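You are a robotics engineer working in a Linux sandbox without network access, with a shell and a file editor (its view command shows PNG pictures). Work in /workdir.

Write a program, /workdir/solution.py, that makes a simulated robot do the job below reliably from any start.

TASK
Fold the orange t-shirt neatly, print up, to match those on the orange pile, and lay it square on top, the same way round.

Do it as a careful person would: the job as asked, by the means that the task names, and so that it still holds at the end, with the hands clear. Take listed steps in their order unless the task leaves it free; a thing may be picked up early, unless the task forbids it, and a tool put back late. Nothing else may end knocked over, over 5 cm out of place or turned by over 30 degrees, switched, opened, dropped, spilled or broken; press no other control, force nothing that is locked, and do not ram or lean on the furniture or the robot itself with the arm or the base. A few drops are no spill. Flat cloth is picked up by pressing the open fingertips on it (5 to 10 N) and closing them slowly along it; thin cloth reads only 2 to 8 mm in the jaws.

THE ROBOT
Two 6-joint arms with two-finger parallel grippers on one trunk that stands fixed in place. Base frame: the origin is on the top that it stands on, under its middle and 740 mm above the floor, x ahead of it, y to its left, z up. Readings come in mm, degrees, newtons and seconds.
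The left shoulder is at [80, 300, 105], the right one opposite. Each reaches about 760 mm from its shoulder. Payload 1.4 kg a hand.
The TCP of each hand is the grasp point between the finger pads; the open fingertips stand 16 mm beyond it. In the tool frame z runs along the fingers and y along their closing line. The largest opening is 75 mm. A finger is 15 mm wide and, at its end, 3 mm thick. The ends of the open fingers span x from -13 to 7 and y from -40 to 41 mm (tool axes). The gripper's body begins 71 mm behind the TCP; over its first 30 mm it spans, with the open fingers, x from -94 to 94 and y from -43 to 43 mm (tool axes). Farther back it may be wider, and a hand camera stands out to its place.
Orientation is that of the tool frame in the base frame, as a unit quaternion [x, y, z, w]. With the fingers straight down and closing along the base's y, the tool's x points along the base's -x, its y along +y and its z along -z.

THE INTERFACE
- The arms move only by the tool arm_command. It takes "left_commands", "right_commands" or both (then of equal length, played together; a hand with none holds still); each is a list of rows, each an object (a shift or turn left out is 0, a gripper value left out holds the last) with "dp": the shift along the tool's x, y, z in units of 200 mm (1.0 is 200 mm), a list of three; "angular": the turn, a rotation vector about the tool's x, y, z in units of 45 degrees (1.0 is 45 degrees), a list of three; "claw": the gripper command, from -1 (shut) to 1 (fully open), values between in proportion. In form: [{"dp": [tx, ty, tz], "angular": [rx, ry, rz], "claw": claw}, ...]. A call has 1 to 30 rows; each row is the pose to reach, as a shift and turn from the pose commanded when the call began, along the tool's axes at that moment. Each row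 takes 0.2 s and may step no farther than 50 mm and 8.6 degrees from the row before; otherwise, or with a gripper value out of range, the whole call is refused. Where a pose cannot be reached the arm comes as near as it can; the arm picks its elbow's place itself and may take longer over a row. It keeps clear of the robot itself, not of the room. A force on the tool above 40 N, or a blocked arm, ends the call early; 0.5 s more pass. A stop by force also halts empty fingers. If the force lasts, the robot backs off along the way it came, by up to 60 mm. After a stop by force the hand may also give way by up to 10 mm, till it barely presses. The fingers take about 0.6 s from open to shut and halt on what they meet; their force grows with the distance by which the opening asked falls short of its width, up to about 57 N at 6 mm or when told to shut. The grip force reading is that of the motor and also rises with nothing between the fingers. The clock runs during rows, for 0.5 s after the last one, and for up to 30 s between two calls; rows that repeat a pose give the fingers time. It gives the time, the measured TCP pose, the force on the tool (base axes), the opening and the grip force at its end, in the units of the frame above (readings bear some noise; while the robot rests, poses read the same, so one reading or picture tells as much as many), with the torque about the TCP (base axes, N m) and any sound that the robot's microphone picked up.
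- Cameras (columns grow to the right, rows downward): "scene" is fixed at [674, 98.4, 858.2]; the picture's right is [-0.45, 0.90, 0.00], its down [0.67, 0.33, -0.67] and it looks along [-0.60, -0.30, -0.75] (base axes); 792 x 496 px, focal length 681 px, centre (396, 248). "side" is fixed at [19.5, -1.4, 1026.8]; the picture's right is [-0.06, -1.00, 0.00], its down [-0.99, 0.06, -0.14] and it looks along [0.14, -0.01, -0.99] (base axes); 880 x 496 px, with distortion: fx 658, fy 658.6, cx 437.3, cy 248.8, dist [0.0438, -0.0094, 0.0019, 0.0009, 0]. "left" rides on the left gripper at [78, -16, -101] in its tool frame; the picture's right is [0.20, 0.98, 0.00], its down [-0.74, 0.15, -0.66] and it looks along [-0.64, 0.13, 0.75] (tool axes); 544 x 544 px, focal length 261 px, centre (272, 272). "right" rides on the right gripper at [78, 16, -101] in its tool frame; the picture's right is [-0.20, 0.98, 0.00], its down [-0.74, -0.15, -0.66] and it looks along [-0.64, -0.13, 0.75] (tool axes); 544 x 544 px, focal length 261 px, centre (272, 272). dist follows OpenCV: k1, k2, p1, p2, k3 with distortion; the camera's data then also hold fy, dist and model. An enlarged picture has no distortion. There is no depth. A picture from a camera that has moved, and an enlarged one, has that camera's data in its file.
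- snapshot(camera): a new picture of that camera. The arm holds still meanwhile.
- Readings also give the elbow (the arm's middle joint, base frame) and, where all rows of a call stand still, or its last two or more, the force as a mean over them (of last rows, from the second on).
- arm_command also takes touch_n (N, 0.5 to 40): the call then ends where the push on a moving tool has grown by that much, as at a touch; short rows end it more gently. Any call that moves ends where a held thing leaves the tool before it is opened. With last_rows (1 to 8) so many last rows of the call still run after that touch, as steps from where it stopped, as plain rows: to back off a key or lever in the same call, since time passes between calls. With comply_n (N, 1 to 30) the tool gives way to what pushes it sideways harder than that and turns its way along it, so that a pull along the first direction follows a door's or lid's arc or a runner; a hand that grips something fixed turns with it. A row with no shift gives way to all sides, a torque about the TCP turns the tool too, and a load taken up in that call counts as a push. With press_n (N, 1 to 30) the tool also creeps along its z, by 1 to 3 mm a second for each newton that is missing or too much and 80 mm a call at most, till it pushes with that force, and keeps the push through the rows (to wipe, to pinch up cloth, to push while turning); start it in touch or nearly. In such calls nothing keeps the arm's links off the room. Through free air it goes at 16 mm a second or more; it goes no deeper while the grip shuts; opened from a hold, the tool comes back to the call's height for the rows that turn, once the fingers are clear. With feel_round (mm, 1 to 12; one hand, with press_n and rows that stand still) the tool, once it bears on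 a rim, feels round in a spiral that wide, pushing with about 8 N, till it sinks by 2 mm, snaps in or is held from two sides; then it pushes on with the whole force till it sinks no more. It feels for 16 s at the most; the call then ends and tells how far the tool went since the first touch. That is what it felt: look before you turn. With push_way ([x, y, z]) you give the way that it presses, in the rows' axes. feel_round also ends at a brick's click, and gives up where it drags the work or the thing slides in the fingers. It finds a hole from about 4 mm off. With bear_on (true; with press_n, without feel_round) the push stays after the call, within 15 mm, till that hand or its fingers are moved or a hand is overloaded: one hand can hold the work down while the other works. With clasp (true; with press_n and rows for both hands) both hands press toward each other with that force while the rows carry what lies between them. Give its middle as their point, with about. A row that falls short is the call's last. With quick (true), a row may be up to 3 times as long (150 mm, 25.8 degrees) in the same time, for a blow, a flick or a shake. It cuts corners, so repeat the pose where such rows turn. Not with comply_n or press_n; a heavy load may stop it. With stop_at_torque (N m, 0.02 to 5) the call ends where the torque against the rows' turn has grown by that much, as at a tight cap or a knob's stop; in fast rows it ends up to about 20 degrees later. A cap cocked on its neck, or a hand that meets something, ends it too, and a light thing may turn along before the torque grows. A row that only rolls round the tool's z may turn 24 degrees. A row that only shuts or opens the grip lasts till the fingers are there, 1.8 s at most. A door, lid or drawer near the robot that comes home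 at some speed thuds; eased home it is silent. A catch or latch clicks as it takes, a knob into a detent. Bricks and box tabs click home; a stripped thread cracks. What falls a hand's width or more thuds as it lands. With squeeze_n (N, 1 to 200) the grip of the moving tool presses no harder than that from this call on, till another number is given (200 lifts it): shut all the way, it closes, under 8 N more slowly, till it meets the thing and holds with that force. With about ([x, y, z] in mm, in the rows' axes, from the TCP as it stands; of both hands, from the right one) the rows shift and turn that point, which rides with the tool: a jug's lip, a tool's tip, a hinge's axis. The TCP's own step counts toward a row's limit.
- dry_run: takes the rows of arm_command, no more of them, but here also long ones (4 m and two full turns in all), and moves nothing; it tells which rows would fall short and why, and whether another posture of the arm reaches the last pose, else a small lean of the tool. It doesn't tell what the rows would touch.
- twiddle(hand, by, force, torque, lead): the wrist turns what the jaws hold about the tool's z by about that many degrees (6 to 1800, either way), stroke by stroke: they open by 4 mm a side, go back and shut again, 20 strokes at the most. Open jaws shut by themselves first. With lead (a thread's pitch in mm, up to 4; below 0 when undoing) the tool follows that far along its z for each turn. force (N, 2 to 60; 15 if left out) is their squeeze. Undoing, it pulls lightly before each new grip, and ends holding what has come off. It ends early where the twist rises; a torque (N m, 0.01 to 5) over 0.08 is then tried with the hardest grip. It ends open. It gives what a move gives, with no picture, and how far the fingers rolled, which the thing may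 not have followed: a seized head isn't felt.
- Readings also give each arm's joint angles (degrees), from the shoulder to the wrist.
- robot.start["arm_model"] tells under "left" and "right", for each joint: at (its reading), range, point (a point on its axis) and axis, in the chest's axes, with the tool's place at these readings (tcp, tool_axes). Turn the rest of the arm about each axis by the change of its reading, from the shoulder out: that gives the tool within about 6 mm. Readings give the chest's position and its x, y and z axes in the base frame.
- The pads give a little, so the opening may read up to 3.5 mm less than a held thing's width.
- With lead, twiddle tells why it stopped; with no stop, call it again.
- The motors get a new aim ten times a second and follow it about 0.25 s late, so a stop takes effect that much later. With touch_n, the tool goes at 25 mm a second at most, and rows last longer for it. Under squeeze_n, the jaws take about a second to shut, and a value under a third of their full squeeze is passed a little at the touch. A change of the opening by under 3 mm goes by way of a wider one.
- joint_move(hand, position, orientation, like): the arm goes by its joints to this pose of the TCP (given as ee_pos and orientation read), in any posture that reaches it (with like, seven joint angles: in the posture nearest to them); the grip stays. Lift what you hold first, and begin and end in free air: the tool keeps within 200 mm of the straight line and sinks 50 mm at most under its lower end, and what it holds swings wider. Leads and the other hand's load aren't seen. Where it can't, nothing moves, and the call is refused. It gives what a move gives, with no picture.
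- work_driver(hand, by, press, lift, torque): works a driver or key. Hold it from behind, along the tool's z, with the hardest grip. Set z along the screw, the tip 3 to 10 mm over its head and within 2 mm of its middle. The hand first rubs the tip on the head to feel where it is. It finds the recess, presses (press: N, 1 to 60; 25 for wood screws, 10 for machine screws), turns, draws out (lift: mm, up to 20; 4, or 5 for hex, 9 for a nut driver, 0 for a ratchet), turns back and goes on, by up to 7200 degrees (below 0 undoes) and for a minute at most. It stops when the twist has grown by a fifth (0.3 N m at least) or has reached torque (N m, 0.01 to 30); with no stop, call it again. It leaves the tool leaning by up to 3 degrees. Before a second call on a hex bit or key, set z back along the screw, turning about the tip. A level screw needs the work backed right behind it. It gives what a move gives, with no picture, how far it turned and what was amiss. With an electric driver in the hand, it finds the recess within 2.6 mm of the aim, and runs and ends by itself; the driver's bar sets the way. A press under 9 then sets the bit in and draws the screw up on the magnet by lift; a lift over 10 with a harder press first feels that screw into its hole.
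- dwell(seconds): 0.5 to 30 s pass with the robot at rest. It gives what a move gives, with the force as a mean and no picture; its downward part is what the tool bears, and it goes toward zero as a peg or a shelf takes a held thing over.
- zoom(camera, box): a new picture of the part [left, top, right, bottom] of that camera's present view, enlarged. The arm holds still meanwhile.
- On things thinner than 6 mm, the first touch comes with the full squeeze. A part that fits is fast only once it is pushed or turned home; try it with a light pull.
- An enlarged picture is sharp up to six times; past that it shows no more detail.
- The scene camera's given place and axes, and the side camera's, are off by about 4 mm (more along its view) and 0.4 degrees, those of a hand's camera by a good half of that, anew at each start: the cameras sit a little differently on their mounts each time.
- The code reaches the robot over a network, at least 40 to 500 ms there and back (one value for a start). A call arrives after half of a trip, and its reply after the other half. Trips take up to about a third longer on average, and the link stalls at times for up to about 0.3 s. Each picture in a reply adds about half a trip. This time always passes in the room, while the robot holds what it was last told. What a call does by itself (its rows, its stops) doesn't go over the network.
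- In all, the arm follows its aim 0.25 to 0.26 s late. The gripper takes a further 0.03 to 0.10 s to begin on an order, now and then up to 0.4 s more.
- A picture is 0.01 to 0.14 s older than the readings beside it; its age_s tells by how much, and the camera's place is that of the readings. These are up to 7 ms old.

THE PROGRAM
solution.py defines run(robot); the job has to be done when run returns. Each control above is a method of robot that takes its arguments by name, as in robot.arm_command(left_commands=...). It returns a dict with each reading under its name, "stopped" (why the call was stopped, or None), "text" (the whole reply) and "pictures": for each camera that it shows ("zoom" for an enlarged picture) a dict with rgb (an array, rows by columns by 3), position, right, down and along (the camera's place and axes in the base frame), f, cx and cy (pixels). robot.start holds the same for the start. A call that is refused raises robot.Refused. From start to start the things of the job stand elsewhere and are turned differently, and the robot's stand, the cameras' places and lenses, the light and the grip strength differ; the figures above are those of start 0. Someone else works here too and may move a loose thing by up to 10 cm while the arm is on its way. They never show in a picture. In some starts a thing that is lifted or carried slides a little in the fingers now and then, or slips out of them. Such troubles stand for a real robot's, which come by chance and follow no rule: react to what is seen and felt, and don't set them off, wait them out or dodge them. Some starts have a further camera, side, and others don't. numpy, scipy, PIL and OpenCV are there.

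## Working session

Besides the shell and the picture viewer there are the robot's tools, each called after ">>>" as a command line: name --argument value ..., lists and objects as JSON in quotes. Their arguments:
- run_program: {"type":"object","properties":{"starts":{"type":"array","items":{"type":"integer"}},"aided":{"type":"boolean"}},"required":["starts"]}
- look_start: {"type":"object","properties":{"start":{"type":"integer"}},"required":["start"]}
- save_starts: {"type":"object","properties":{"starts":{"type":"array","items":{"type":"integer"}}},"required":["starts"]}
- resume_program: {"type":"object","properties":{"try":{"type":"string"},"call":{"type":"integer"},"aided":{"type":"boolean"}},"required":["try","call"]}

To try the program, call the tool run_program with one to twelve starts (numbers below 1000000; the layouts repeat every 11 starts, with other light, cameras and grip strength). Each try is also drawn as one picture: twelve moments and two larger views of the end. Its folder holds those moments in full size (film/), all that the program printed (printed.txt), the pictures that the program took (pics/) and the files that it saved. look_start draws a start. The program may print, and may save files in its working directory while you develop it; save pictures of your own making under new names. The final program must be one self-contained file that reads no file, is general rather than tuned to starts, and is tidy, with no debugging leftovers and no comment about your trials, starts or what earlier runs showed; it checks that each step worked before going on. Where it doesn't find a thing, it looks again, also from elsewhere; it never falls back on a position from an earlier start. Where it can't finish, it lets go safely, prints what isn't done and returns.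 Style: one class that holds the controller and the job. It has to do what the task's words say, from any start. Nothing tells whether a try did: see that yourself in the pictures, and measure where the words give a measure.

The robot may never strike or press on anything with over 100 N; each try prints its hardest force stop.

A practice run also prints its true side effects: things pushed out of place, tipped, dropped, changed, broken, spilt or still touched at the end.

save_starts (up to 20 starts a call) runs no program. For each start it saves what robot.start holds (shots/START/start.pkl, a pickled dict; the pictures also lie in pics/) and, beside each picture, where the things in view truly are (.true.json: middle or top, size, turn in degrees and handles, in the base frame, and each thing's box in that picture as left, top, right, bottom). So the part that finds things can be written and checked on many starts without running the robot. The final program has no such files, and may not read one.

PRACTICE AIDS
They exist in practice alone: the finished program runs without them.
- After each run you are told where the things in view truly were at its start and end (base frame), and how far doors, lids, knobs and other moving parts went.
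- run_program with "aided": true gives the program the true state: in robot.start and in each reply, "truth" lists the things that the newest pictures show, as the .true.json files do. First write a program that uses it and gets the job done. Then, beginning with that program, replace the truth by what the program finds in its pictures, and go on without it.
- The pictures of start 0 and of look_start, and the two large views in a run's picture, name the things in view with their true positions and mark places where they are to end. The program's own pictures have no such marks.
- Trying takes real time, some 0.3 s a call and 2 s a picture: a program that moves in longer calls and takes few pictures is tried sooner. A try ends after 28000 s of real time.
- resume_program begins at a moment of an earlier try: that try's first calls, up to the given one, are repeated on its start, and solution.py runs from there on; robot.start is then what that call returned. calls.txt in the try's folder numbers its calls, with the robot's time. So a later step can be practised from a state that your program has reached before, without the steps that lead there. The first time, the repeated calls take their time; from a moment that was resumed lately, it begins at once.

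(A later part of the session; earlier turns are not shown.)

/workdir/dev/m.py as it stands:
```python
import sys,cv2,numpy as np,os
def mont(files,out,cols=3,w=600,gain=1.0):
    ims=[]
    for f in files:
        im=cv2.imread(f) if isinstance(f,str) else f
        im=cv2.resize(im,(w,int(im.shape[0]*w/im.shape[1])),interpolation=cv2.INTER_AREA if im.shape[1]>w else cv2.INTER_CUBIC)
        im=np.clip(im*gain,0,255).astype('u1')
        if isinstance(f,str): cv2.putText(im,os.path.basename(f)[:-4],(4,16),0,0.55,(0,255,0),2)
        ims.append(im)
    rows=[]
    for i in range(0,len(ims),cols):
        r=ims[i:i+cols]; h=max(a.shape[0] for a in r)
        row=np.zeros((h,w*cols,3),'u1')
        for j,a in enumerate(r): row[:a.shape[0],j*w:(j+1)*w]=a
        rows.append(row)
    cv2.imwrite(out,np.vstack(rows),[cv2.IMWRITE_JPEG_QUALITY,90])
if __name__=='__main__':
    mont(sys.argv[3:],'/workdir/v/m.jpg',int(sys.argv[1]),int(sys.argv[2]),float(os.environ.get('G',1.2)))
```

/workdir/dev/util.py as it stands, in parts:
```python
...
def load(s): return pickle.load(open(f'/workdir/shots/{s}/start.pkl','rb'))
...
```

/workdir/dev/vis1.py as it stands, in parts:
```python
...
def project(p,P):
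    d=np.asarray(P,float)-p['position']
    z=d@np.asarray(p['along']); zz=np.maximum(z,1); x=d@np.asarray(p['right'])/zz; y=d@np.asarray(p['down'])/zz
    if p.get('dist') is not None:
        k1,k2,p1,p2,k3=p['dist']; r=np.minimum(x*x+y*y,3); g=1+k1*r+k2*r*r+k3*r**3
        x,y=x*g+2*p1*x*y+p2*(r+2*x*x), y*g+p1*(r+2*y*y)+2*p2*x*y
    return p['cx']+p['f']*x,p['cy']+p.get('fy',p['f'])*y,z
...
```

View /workdir/v/m.jpg

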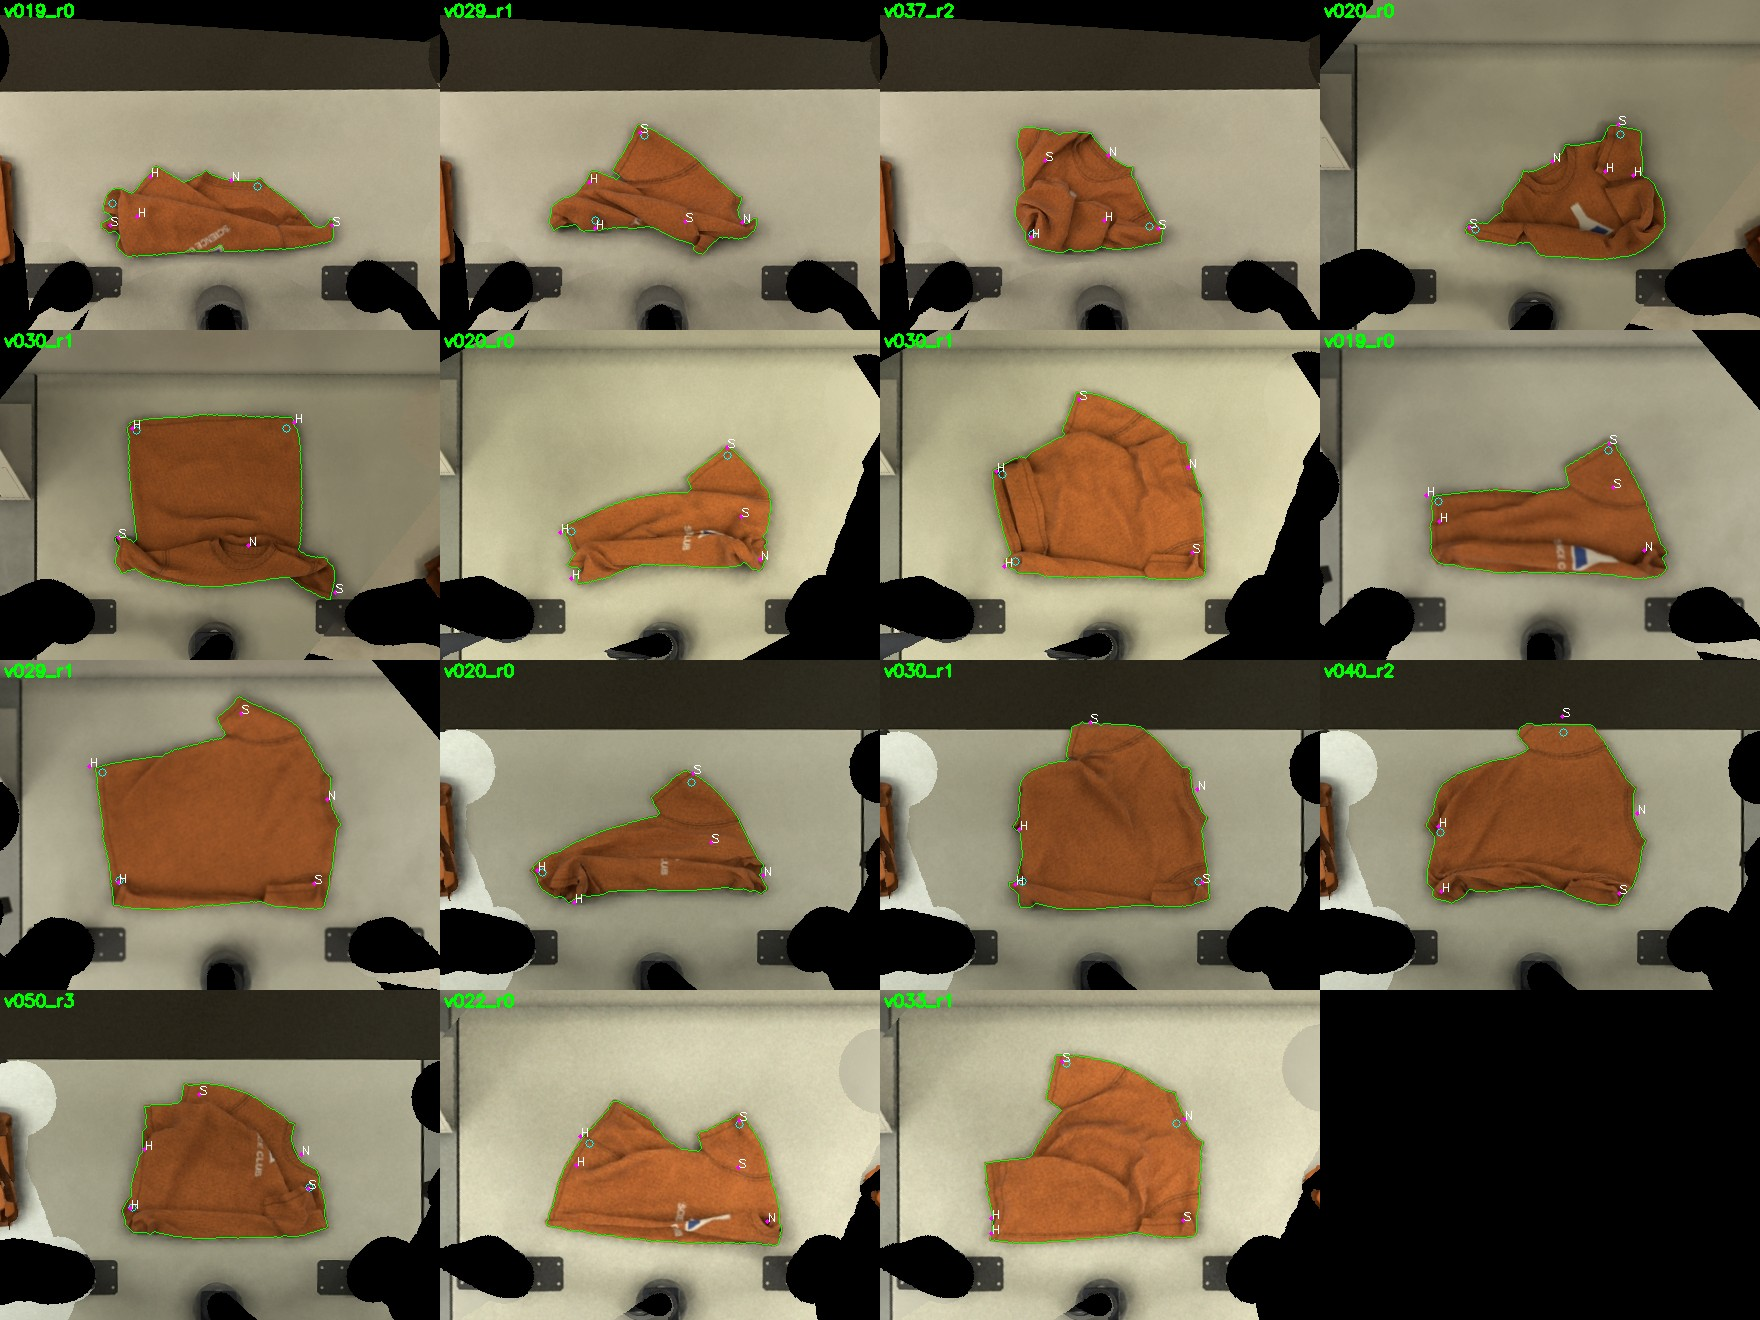

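```bash
cd /workdir; python3 dev/m.py 4 440 $(ls runs/007_start{6,7,8,9,10,11}/v*_r*.png); ls runs/007_start{6,7,8,9,10,11}/v*_r*.png; cat runs/007_start3/log.txt | cut -c1-220
```

```text
runs/007_start10/v020_r0.png
runs/007_start10/v031_r1.png
runs/007_start10/v042_r2.png
runs/007_start10/v052_r3.png
runs/007_start11/v021_r0.png
runs/007_start11/v032_r1.png
runs/007_start6/v017_r0.png
runs/007_start8/v022_r0.png
runs/007_start8/v029_r1.png
runs/007_start8/v040_r2.png
runs/007_start9/v018_r0.png
runs/007_start9/v030_r1.png
#1 park 7 rows real 2 clock 2.1  []
     l [326.9 342.6 350.9] cmd [330. 345. 360.] ang [-0.8  2.1 -0.2] [-1.1, -0.8, -3.1] 45.1
     r [ 330.4 -341.   353.9] cmd [ 330. -345.  360.] ang [1.  1.7 0.4] [-0.7, 1.3, -2.4] 45.1
      T [[123, -3, 2], [179, -64, 4], [167, -120, 1], [158, 60, 1]] [288, -81, 9] 0.17
#4 hover 9 rows real 6 clock 5.7  []
     r [ 267.8 -110.5  109.9] cmd [ 274. -108.  100.] ang [0.2 0.9 0.3] [0.8, -0.9, 2.4] 45.1
      T [[123, -3, 2], [179, -64, 4], [167, -120, 1], [158, 60, 1]] [288, -81, 9] 0.17
#5 pinch 16 rows real 39 clock 11.2  []
     r [ 282.7 -101.    70.5] cmd [ 279. -106.   80.] ang [ 0.9  0.1 -0.1] [0.0, -0.3, -1.3] 2.6
      T [[123, -3, 2], [181, -66, 2], [175, -127, 1], [159, 60, 1]] [293, -102, 47] 0.18
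PINCH {'right': 2.6}
#6 lift 18 rows real 78 clock 15.8  []
     r [293.6  25.9 584.6] cmd [290.  30. 600.] ang [-2.8  2.8 -0.9] [-1.0, -3.1, -7.8] 2.6
      T [[288, -19, 99], [255, -18, 122], [359, 55, 350], [325, 89, 298]] [307, 51, 582] 0.09
#7 lay 21 rows real 114 clock 21.0  []
     r [ 301.  -289.2   66.9] cmd [ 310. -290.   60.] ang [-0.   2.1 -0.3] [1.1, -0.1, 0.9] 2.6
      T [[295, 80, 5], [233, 64, 10], [328, -185, 3], [296, -23, 46]] [308, -284, 49] 0.27
#12 hover 14 rows real 153 clock 26.3  []
     l [216.9  68.5  78.9] cmd [219.  65.  70.] ang [-0.   0.9  0.8] [0.2, 1.1, 2.1] 45.1
      T [[294, 80, 5], [232, 63, 10], [328, -185, 2], [297, -24, 46]] [316, -285, 46] 0.27
#13 pinch 15 rows real 196 clock 30.5  []
     l [223.1  59.1  69.3] cmd [220.  62.  80.] ang [-0.5 -0.3  0.5] [0.3, 0.6, -1.8] 4.8
      T [[292, 79, 4], [239, 49, 52], [328, -185, 2], [299, -25, 45]] [316, -285, 46] 0.25
PINCH {'left': 4.8}
#14 raise 17 rows real 243 clock 34.9  []
     l [430.6 188.4 537.9] cmd [430. 191. 550.] ang [ 2.1  2.4 -0.6] [2.6, -2.9, 6.1] 3.8
     r [ 429.4 -188.9  540.5] cmd [ 430. -191.  550.] ang [-0.1  2.9  0.4] [2.0, -0.2, 1.7] 2.6
      T [[504, 240, 420], [470, 207, 472], [487, -129, 305], [512, -89, 273]] [458, -177, 537] 0.2
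W 381.25901956543925 377.3
#15 stretch 1 rows real 255 clock 36.3  []
     l [434.1 200.8 540.4] cmd [430. 213. 550.] ang [-0.   1.5 -2.3] [-0.4, -2.5, -2.7] 3.8
     r [ 433.4 -200.9  542.8] cmd [ 430. -213.  550.] ang [1.1 1.6 1.9] [-2.2, 3.0, -3.6] 2.6
      T [[503, 237, 419], [474, 212, 473], [475, -128, 310], [502, -91, 276]] [460, -186, 540] 0.19
W 426.25901956543925 401.70000000000005
#16 lay2 19 rows real 292 clock 41.2  []
     l [167.2 199.2  50.4] cmd [170. 207.  45.] ang [-1.9  2.  -1. ] [2.1, -2.8, 0.4] 3.8
     r [ 173.  -198.6   49.5] cmd [ 170. -207.   45.] ang [2.2 0.8 0.1] [2.3, 3.4, -0.3] 2.6
      T [[295, 220, 13], [245, 197, 4], [317, -149, 1], [406, -140, 7]] [182, -195, 25] 0.46
#17 open 13 rows real 322 clock 45.9  []
     l [327.3 343.8 357.4] cmd [330. 345. 360.] ang [-0.3  0.5 -0. ] [-2.0, -2.8, -5.5] 44.8
     r [ 326.4 -344.5  356.9] cmd [ 330. -345.  360.] ang [ 0.1  0.6 -0.2] [-2.6, 1.7, -6.6] 45.4
      T [[300, 227, 13], [248, 201, 4], [316, -146, 1], [403, -139, 7]] [189, -209, 12] 0.47
ROUND 0 401.70000000000005 83632 (0, 3)
#22 hover 11 rows real 329 clock 50.7  []
     l [282.5 204.2  77.2] cmd [286. 203.  70.] ang [-0.4  1.1 -0.1] [-0.3, 1.4, 1.0] 44.8
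     r [ 385.1 -139.7   81.7] cmd [ 389. -137.   70.] ang [0.4 0.5 0.3] [0.1, -0.9, 1.3] 45.4
      T [[300, 227, 13], [248, 201, 4], [316, -146, 1], [403, -139, 7]] [189, -209, 12] 0.47
#23 pinch 15 rows real 368 clock 56.4  []
     l [288.1 201.1  72.1] cmd [289. 201.  80.] ang [-0.5  0.3 -0. ] [-0.1, 0.2, -3.6] 3.8
     r [ 390.3 -134.8   68.4] cmd [ 391. -135.   80.] ang [0.2 1.1 0.2] [0.2, -1.3, -3.0] 2.6
      T [[306, 223, 69], [260, 197, 5], [327, -140, 1], [407, -144, 57]] [203, -209, 15] 0.45
PINCH {'left': 3.8, 'right': 2.6}
#24 raise 18 rows real 409 clock 61.1  []
     l [432.9 178.3 539.9] cmd [430. 180. 550.] ang [-0.5  2.6 -0.2] [2.6, 0.7, 6.1] 3.2
     r [ 432.8 -175.8  540. ] cmd [ 430. -180.  550.] ang [0.5 2.9 0.8] [1.7, 1.0, 4.6] 2.2
      T [[444, 180, 542], [458, 265, 231], [488, -58, 26], [447, -172, 548]] [469, -207, 261] 0.13
W 360 354.1
#25 stretch 1 rows real 416 clock 62.3  []
     l [436.9 189.2 540.3] cmd [430. 202. 550.] ang [-1.6  1.6 -2.1] [-0.3, -2.2, -5.3] 3.2
     r [ 435.6 -190.9  544.3] cmd [ 430. -202.  550.] ang [1.5 1.4 1.8] [-1.7, 2.4, -8.1] 2.2
      T [[447, 187, 542], [468, 259, 225], [463, -60, 40], [449, -186, 553]] [474, -206, 266] 0.11
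W 405 380.1
#26 lay2 19 rows real 449 clock 67.3  []
     l [171.9 184.5  48.5] cmd [170. 196.  45.] ang [-2.7  1.2  0.1] [2.0, -4.6, 0.4] 2.9
     r [ 173.7 -184.6   49.8] cmd [ 170. -196.   45.] ang [2.9 1.3 0.1] [3.2, 3.7, 0.8] 2.2
      T [[197, 186, 46], [419, 261, 10], [523, -43, 1], [194, -185, 38]] [350, -211, 2] 0.82
#27 open 13 rows real 469 clock 72.1  []
     l [326.3 344.9 356.1] cmd [330. 345. 360.] ang [-0.3  0.7  0.2] [-2.0, -2.1, -4.6] 45.4
     r [ 328.6 -343.2  357.3] cmd [ 330. -345.  360.] ang [ 0.3  0.8 -0.1] [-2.6, 2.3, -7.3] 45.1
      T [[186, 203, 19], [417, 262, 11], [523, -43, 1], [184, -189, 18]] [351, -214, 2] 0.85
ROUND 1 380.1 154516 (1, 0)
#32 hover 17 rows real 475 clock 77.5  ['right hand out of reach, approached as far as the arm can: row 14 (row 14: the arm would meet the other arm; short by 11.0 mm and 2.0 degrees)']
     l [396.4 244.3 146.2] cmd [404. 235.  70.] ang [-0.5 -0.9 -4.5] [-0.5, 0.8, 3.0] 45.4
     r [194.  143.6 141.7] cmd [188. 200.  70.] ang [-1.   3.6 -9.5] [-2.5, -9.1, -4.1] 45.1
      T [[186, 203, 19], [417, 262, 11], [523, -43, 1], [184, -189, 18]] [351, -214, 2] 0.85ls: cannot access 'runs/007_start7/v*_r*.png': No such file or directory
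ls: cannot access 'runs/007_start7/v*_r*.png': No such file or directory
```

View /workdir/v/m.jpg

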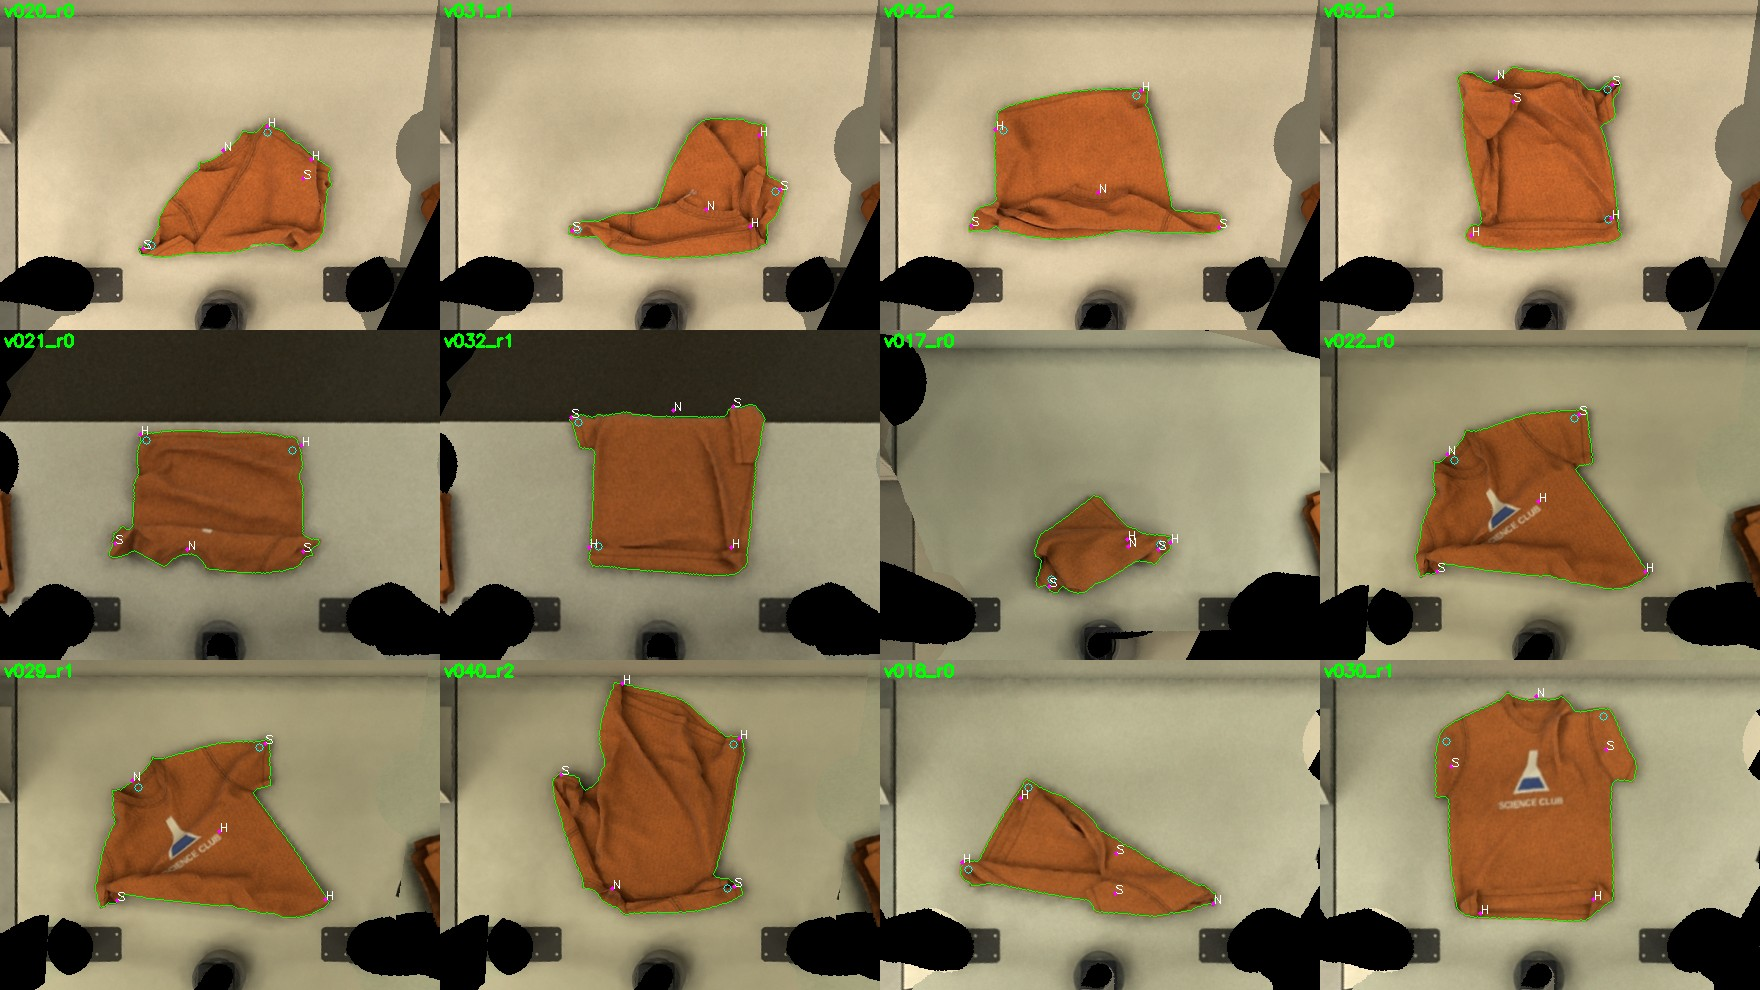

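```bash
cd /workdir; cat dev/util.py; cat > /tmp/t1.py <<'E'
import sys; sys.path.insert(0,'/workdir/dev')
import pickle,numpy as np,cv2,json
exec(open('/workdir/dev/base2.py').read()); exec(open('/workdir/dev/vis1.py').read())
def hi(s,res=0.6,box=(100,620,-300,300)):
    gx,gy=np.meshgrid(np.arange(box[1],box[0],-res),np.arange(box[3],box[2],-res),indexing='ij')
    out=np.zeros(gx.shape+(3,),'u1')
    for t in s['tiles']:
        u,v,d=project(t,np.stack([gx,gy,0*gx+4],-1)); h,w=t['rgb'].shape[:2]
        im=cv2.remap(np.ascontiguousarray(t['rgb']),u.astype('f4')-.5,v.astype('f4')-.5,cv2.INTER_LINEAR)
        ok_=(u>1)&(u<w-1)&(v>1)&(v<h-1); out[ok_]=im[ok_]
    return out[...,::-1]
import glob
a=pickle.load(open('/workdir/runs/007_start3/s031.pkl','rb')); print(json.dumps(a['truth'])); print([ (t['rgb'].shape,t['f']) for t in a['tiles']])
b=pickle.load(open(sorted(glob.glob('/workdir/runs/007_start9/s*.pkl'))[-1],'rb')); print(json.dumps(b['truth']))
cv2.imwrite('/workdir/v/m.jpg',np.clip(np.hstack([hi(a),hi(b)])*1.4,0,255).astype('u1'),[1,93])
E
python3 /tmp/t1.py
```

```text
import pickle,cv2,numpy as np,json
def load(s): return pickle.load(open(f'/workdir/shots/{s}/start.pkl','rb'))
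def proj(p,P):
    d=np.asarray(P,float)-p['position']
    z=d@np.asarray(p['along']); x=d@np.asarray(p['right'])/z; y=d@np.asarray(p['down'])/z
    if p.get('dist') is not None:
        k1,k2,p1,p2,k3=p['dist']; r=x*x+y*y; g=1+k1*r+k2*r*r+k3*r**3
        x,y=x*g+2*p1*x*y+p2*(r+2*x*x), y*g+p1*(r+2*y*y)+2*p2*x*y
        z=np.where(r>2.5,-1,z)
    u=p['cx']+p['f']*x; v=p['cy']+p.get('fy',p['f'])*y
    return np.where(z>0,u,-1e4),np.where(z>0,v,-1e4)
def ortho(p,x0=-350,x1=650,y0=-850,y1=850,res=2,z=0):
    xs=np.arange(x1,x0,-res); ys=np.arange(y1,y0,-res)
    X,Y=np.meshgrid(xs,ys,indexing='ij')
    u,v=proj(p,np.stack([X,Y,0*X+z],-1))
    return cv2.remap(np.ascontiguousarray(p['rgb'][...,::-1]),u.astype('f4'),v.astype('f4'),cv2.INTER_LINEAR)
def grid(im,x1=650,y1=850,res=2,step=100):
    h,w=im.shape[:2]
    for x in range(-1000,1000,step):
        r=int((x1-x)/res)
        if 0<=r<h: im[r,::4]=(0,255,0) ; cv2.putText(im,str(x),(0,r),0,0.35,(0,255,255),1)
    for y in range(-1000,1000,step):
        c=int((y1-y)/res)
        if 0<=c<w: im[::4,c]=(0,255,0); cv2.putText(im,str(y),(c,h-3),0,0.35,(0,255,255),1)
    return im
{"name": "orange t-shirt", "centre": [304.0, -5.0, 5.0], "corners": [[143.0, 225.0, 10.0], [138.0, -200.0, 7.0], [503.0, -142.0, 7.0], [417.0, 262.0, 11.0]], "top_z": 28.0, "own_corners": [[186.0, 203.0, 19.0], [417.0, 262.0, 11.0], [523.0, -43.0, 1.0], [184.0, -189.0, 18.0]], "lies_open": 0.85, "neck": [351.0, -214.0, 2.0]}
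[((497, 880, 3), 1639.2), ((497, 880, 3), 1641.5)]
{"name": "orange t-shirt", "centre": [347.0, 19.0, 7.0], "corners": [[150.0, -149.0, 8.0], [525.0, -146.0, 17.0], [491.0, 197.0, 7.0], [135.0, 165.0, 20.0]], "top_z": 44.0, "own_corners": [[124.0, 120.0, 44.0], [151.0, -107.0, 17.0], [452.0, -133.0, 1.0], [417.0, 177.0, 1.0]], "lies_open": 0.8, "neck": [557.0, 8.0, 2.0]}
```

View /workdir/v/m.jpg

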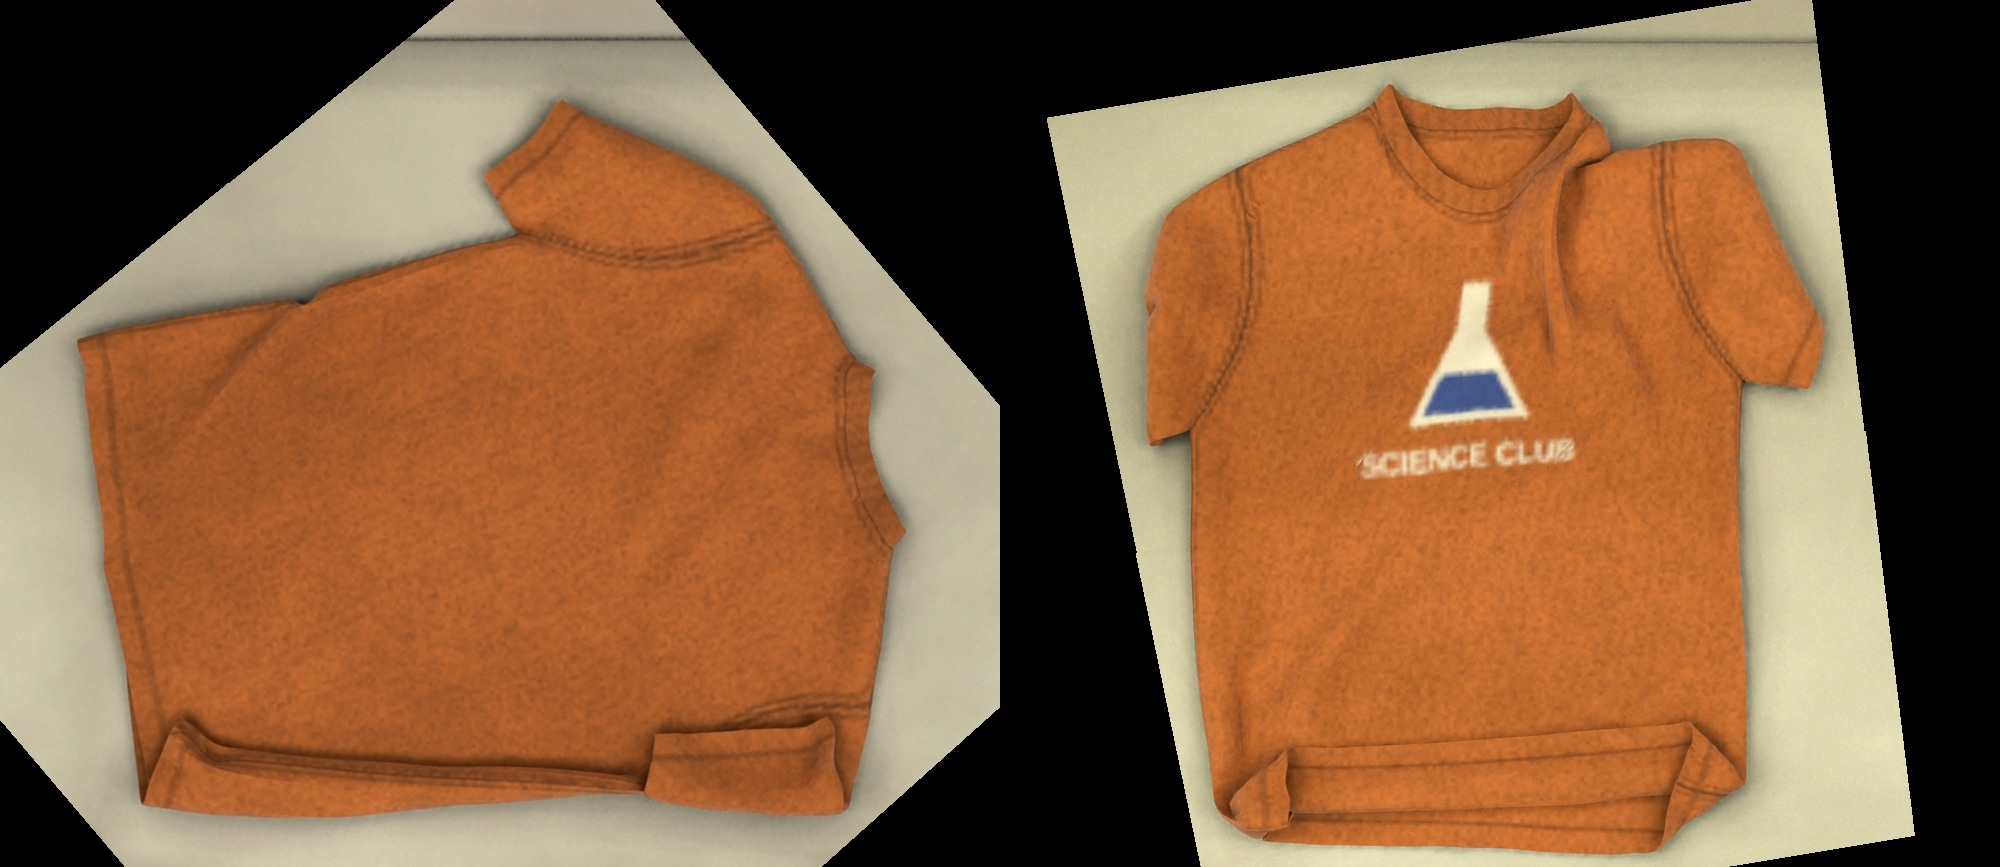

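```bash
cd /workdir; cat > dev/hi.py <<'E'
import sys; sys.path.insert(0,'/workdir/dev')
import pickle,numpy as np,cv2,json,glob
exec(open('/workdir/dev/base2.py').read()); exec(open('/workdir/dev/vis1.py').read())
def hi(s,res=0.6,box=(100,620,-300,300)):
    gx,gy=np.meshgrid(np.arange(box[1],box[0],-res),np.arange(box[3],box[2],-res),indexing='ij')
    out=np.zeros(gx.shape+(3,),'u1')
    for t in s['tiles']:
        u,v,d=project(t,np.stack([gx,gy,0*gx+4],-1)); h,w=t['rgb'].shape[:2]
        im=cv2.remap(np.ascontiguousarray(t['rgb']),u.astype('f4')-.5,v.astype('f4')-.5,cv2.INTER_LINEAR)
        ok_=(u>1)&(u<w-1)&(v>1)&(v<h-1); out[ok_]=im[ok_]
    return out[...,::-1]
E
cat > /tmp/t1.py <<'E'
exec(open('/workdir/dev/hi.py').read())
L=lambda s,i:pickle.load(open(sorted(glob.glob('/workdir/runs/007_start%d/s*.pkl'%s))[i],'rb'))
ims=[hi(L(s,i),1.,(80,580,-300,300)) for s,i in [(3,1),(8,1),(1,2),(4,2),(5,2),(2,2),(11,1),(10,3),(0,1)]]
cv2.imwrite('/workdir/v/m.jpg',np.clip(np.vstack([np.hstack(ims[i:i+3]) for i in (0,3,6)])*1.4,0,255).astype('u1'),[1,93])
E
python3 /tmp/t1.py
```

```text
(no output)
```

View /workdir/v/m.jpg

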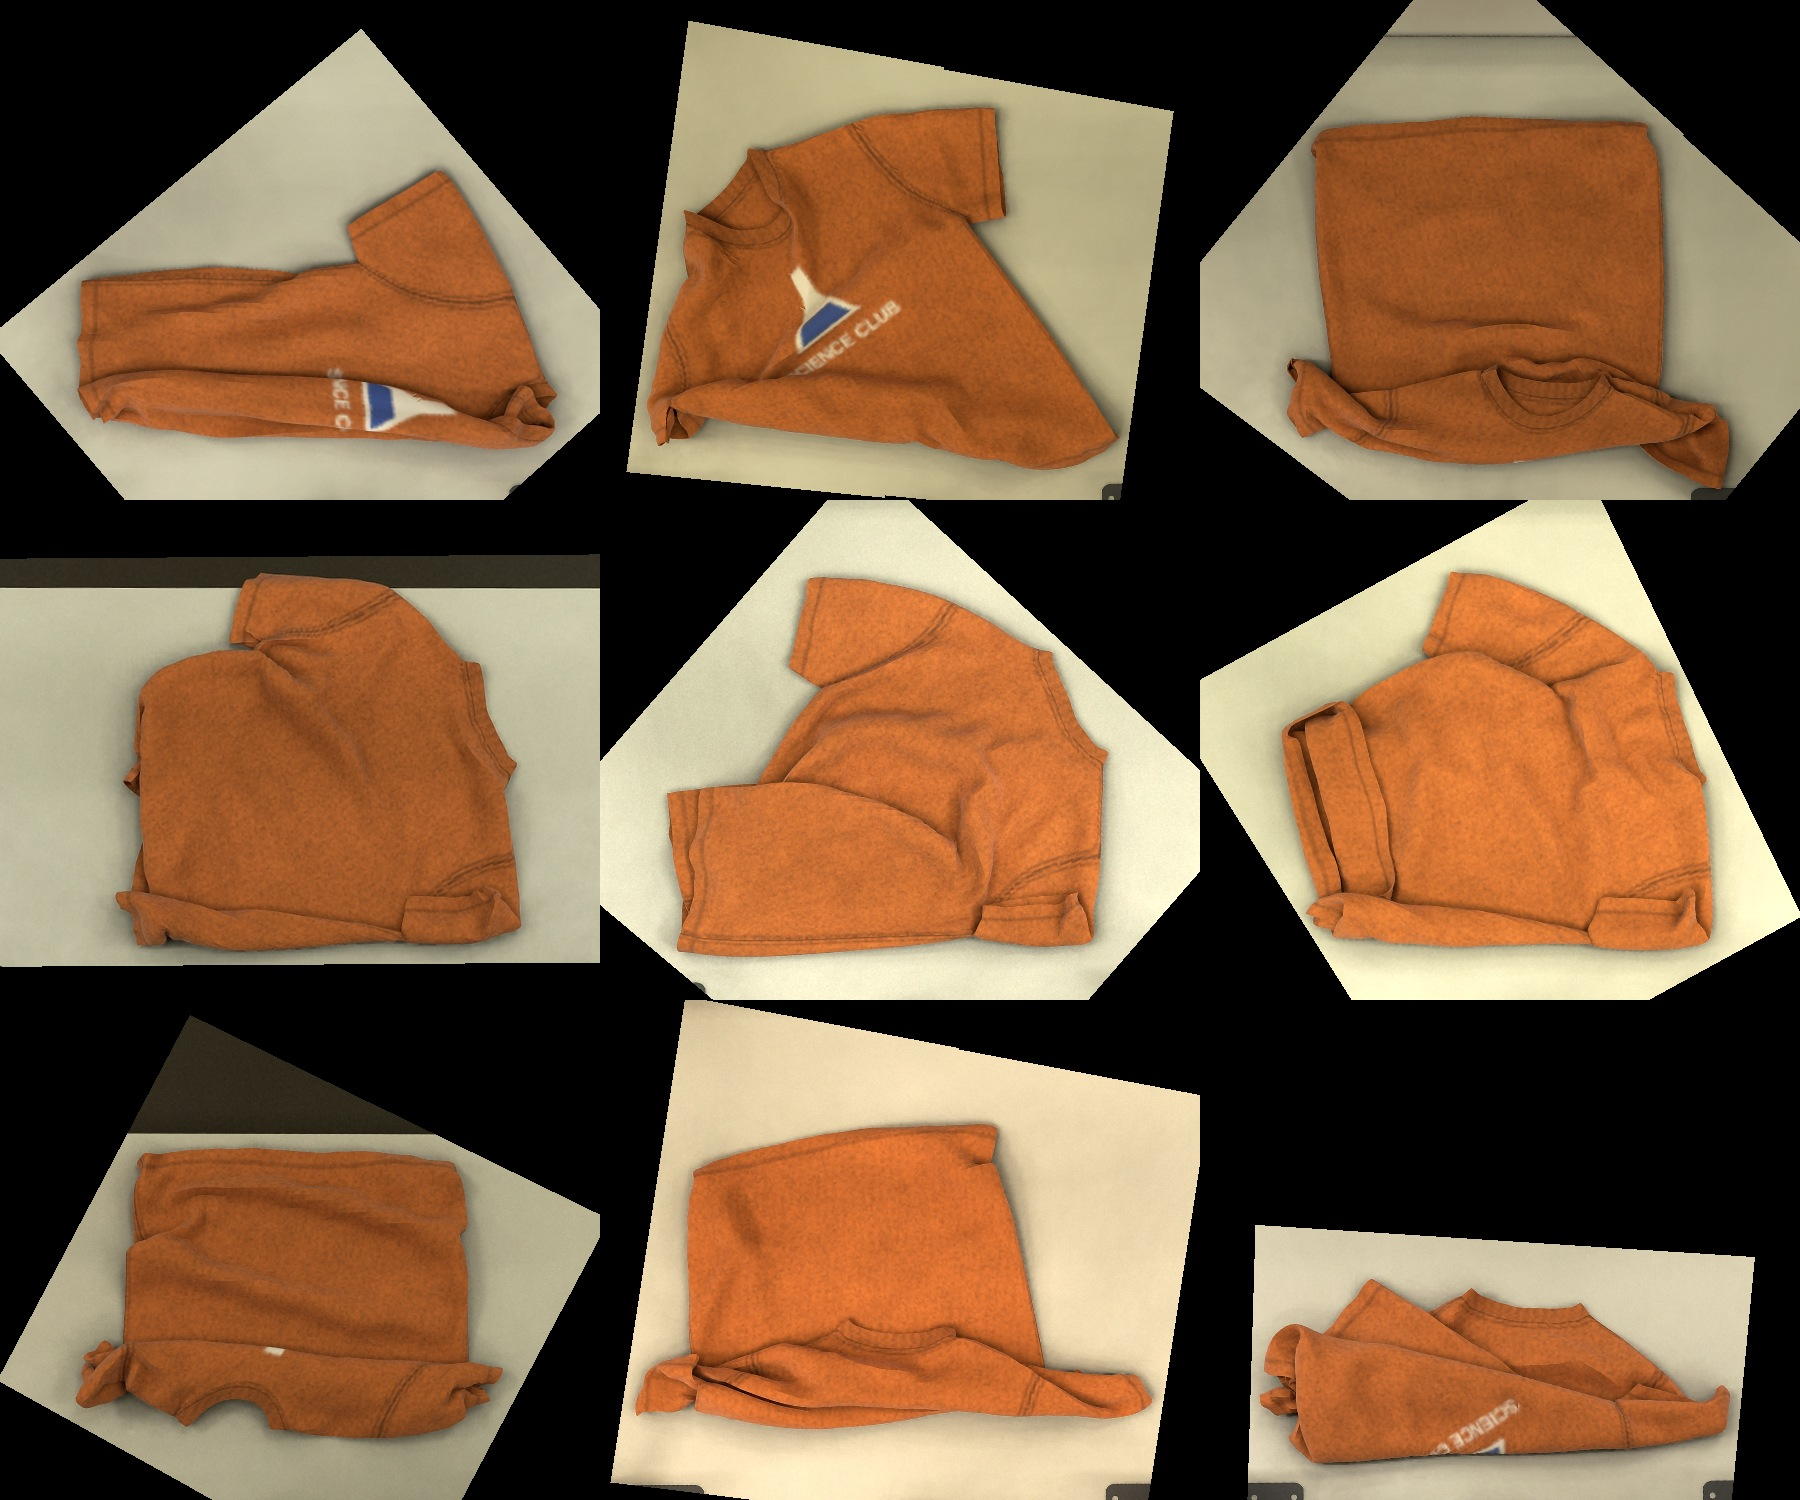

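```bash
cd /workdir; cat > solution.py <<'E'
import time
def run(robot):
    print('began',time.strftime('%H:%M:%S'), robot.start.get('clock'), list(robot.start.get('pictures',{})), 'arm_model' in robot.start)
    r=robot.dwell(seconds=1); print(r['text'][:300]); print('ended',time.strftime('%H:%M:%S'))
E
python3 - <<'E'
import pickle
s=pickle.load(open('/workdir/shots/0/start.pkl','rb'))
for j in s['arm_model']['left']['joints'] if 'joints' in s['arm_model']['left'] else s['arm_model']['left'].items(): print(j)
print([k for k in s])
E
tail -8 runs/007_start7/log.txt | cut -c1-250; tail -3 runs/007_start7/calls.txt | cut -c1-400; grep -h -i "leant\|meet" runs/007_start*/printed.txt runs/007_start*/log.txt | cut -c1-260
```

```text
('at', [0.64, 24.76, 0.0, 76.13, 79.15, 89.46, 0.78])
('range', [[-148.0, 173.0], [-88.0, 118.0], [0.0, 0.0], [2.0, 175.0], [-88.0, 88.0], [2.0, 178.0], [-118.0, 118.0]])
('point', [[60.0, 300.0, -40.9], [80.0, 299.7, 0.0], [80.0, 299.7, 0.0], [190.6, 298.5, 239.8], [442.5, 295.7, 252.4], [481.9, 295.3, 178.3], [442.4, 295.4, 143.1]])
('axis', [[0.0, 0.0, -1.0], [0.0113, 0.9999, 0.0], [0.0, 0.0, 0.0], [0.0113, 0.9999, 0.0], [0.0113, 0.9999, 0.0], [0.9999, -0.0113, -0.0008], [0.0009, 0.0094, 1.0]])
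('slides', [False, False, False, False, False, False, False])
('tcp', [398.3, 294.0, 12.1])
('tool_axes', [[-1.0, -0.0023, 0.0009], [-0.0023, 1.0, -0.0094], [-0.0009, -0.0094, -1.0]])
['stopped', 'text', 'clock', 'left_ee_pos', 'left_orientation', 'left_contact_force', 'left_moment', 'left_grip_width', 'left_gripper_force', 'left_joint angles', 'left_elbow', 'right_ee_pos', 'right_orientation', 'right_contact_force', 'right_moment', 'right_grip_width', 'right_gripper_force', 'right_joint angles', 'right_elbow', 'chest position', 'chest axes', 'pictures', 'arm_model']
#13 pinch 17 rows real 259 clock 30.8  []
     l [ 241.8 -138.3   62. ] cmd [ 244. -134.   80.] ang [0.6 0.8 0.2] [1.2, -1.9, -2.0] 5.9
      T [[181, -171, 2], [236, -221, 6], [277, -223, 1], [359, -191, 32]] [367, -177, 9] 0.17
PINCH {'left': 5.9}
#14 raise 16 rows real 323 clock 34.9  []
     l [428.6  92.  503.3] cmd [430. 165. 550.] ang [  4.    6.9 -16.6] [1.8, -20.9, 1.7] 5.9
     r [ 407.3 -101.9  550. ] cmd [ 430. -165.  550.] ang [ 4.   1.7 16.3] [-1.7, 15.6, 0.8] 4.4
      T [[477, 99, 407], [442, -17, 376], [429, -132, 284], [501, 2, 507]] [469, -96, 393] 0.12
12 25.6 s arm_command
13 30.8 s arm_command
14 34.9 s arm_command
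#39 hover 18 rows real 680 clock 101.3  ['left hand out of reach, approached as far as the arm can: row 16 (row 16: the arm would meet the other arm; short by 13.0 mm and 2.0 degrees)']
#40 pinch 14 rows real 681 clock 102.3  ['left hand out of reach, approached as far as the arm can: row 1 (row 1: the arm would meet the other arm; short by 38.0 mm and 0.0 degrees)']
#33 hover 11 rows real 602 clock 100.3 stopped in row 11 (left hand): the arm was blocked; the commanded pose is now the measured one ['the left forearm leant on something, up to 25 N', 'stops so far: 1', 'stopped in row 11 (left hand): the arm was blocked; th
#35 hover 16 rows real 553 clock 84.6  ['right hand out of reach, approached as far as the arm can: row 13 (row 13: the arm would meet the other arm; short by 17.0 mm and 3.0 degrees)']
#33 hover 19 rows real 614 clock 91.0  ['left hand out of reach, approached as far as the arm can: row 17 (row 17: the arm would meet the other arm; short by 6.0 mm and 1.0 degrees)', 'right hand out of reach, approached as far as the arm can: row 17 (row 17: 
#34 pinch 18 rows real 615 clock 92.0  ['left hand out of reach, approached as far as the arm can: row 1 (row 1: the arm would meet the other arm; short by 13.0 mm and 0.0 degrees)', 'right hand out of reach, approached as far as the arm can: row 1 (row 1: the
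#35 raise 19 rows real 616 clock 93.4  ['right hand out of reach, approached as far as the arm can: row 1 (row 1: the arm would meet the other arm; short by 26.0 mm and 1.0 degrees)']
#32 hover 17 rows real 475 clock 77.5  ['right hand out of reach, approached as far as the arm can: row 14 (row 14: the arm would meet the other arm; short by 11.0 mm and 2.0 degrees)']
#37 pinch 17 rows real 479 clock 76.4 stopped in row 4 (left hand): the arm was blocked (forearm on something outside); the commanded pose is now the measured one ['the left forearm leant on something, up to 25 N', 'stops so far: 1', 'stopped in row 4 (left ha
#19 hover 17 rows real 399 clock 51.5 stopped in row 16 (left hand): the arm was blocked (arm near the other arm); the commanded pose is now the measured one ['left hand out of reach, approached as far as the arm can: row 15 (row 15: the arm would meet the oth
#19 lay2 19 rows real 391 clock 46.2  ["left hand out of reach, approached as far as the arm can: row 19 (row 19: the arm would meet the robot's body; short by 7.0 mm and 0.0 degrees)", "right hand out of reach, approached as far as the arm can: row 19 (row 19
#43 hover 14 rows real 581 clock 99.4  ['left hand out of reach, approached as far as the arm can: row 11 (row 11: the arm would meet the other arm; short by 31.0 mm and 4.0 degrees)', 'right hand out of reach, approached as far as the arm can: row 11 (row 11:
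#15 lay2 19 rows real 253 clock 39.1  ["left hand out of reach, approached as far as the arm can: row 19 (row 19: the arm would meet the robot's body; short by 7.0 mm and 0.0 degrees)", "right hand out of reach, approached as far as the arm can: row 19 (row 19
#33 hover 12 rows real 411 clock 71.5 stopped in row 12 (right hand): the arm was blocked (forearm on something outside); the commanded pose is now the measured one ['the right forearm leant on something, up to 12 N', 'stops so far: 1', 'stopped in row 12 (rig
```

>>> resume_program --try "007_start3" --call 5

```text
start 3: the program ran to its end; ended at 13 s after 1 calls; force stops 0; side effects: club tee is still touched; picture: runs/008_start3/film.png
truly, at the start (base frame, mm): orange t-shirt middle [195.0, -38.0, 30.0], its own corners (two of the hem, then the upper outer ends) [[123.0, -3.0, 2.0], [179.0, -64.0, 4.0], [167.0, -120.0, 1.0], [158.0, 60.0, 1.0]], the middle of its top edge [288.0, -81.0, 9.0], 17% lying open; folded orange t-shirt middle [202.0, -584.0, 10.0], turned -105.0 degrees; folded orange t-shirt middle [192.0, -582.0, 31.0], turned -103.0 degrees
truly, at the end (base frame, mm): orange t-shirt middle [198.0, -42.0, 34.0], its own corners (two of the hem, then the upper outer ends) [[123.0, -3.0, 2.0], [181.0, -66.0, 2.0], [175.0, -127.0, 1.0], [160.0, 59.0, 1.0]], the middle of its top edge [287.0, -107.0, 47.0], 18% lying open
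began 18:18:53 11.2 [] True
clock: 13.0
left_ee_pos: [326.7, 344.0, 353.7]
left_orientation: [-0.078, 0.929, 0.026, 0.361]
left_contact_force: [-1.4, -1.0, -4.1]
left_mean force: [-1.1, -1.83, -4.21]
left_moment: [-0.04, 0.1, 0.01]
left_grip_width: 45.1
left_gripper_force: 0.0
left_joint angles: [-9.7, -8.7, 0.0, 61.9, 84.3, 8
ended 18:18:59
```

>>> resume_program --try "007_start2" --call 5

```text
start 2: the program ran to its end; ended at 13 s after 1 calls; force stops 0; side effects: club tee is still touched; picture: runs/009_start2/film.png
truly, at the start (base frame, mm): orange t-shirt middle [183.0, -132.0, 30.0], its own corners (two of the hem, then the upper outer ends) [[120.0, -82.0, 2.0], [161.0, -153.0, 4.0], [137.0, -205.0, 1.0], [168.0, -28.0, 1.0]], the middle of its top edge [264.0, -194.0, 9.0], 18% lying open; folded orange t-shirt middle [134.0, -554.0, 10.0], turned -89.0 degrees; folded orange t-shirt middle [123.0, -561.0, 31.0], turned -87.0 degrees
truly, at the end (base frame, mm): orange t-shirt middle [196.0, -133.0, 44.0], its own corners (two of the hem, then the upper outer ends) [[130.0, -85.0, 2.0], [177.0, -161.0, 6.0], [169.0, -222.0, 1.0], [182.0, -33.0, 1.0]], the middle of its top edge [261.0, -211.0, 58.0], 17% lying open; folded orange t-shirt middle [134.0, -554.0, 10.0], turned -89.0 degrees; folded orange t-shirt middle [123.0, -561.0, 31.0], turned -87.0 degrees
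began 18:19:53 11.0 [] True
clock: 12.6
left_ee_pos: [330.8, 342.4, 356.6]
left_orientation: [-0.075, 0.926, 0.025, 0.37]
left_contact_force: [0.5, -1.1, 0.1]
left_mean force: [0.19, -0.16, -0.67]
left_moment: [-0.06, 0.02, 0.01]
left_grip_width: 44.8
left_gripper_force: 0.1
left_joint angles: [-9.2, -8.6, 0.0, 61.7, 83.4, 89.
ended 18:20:00
```

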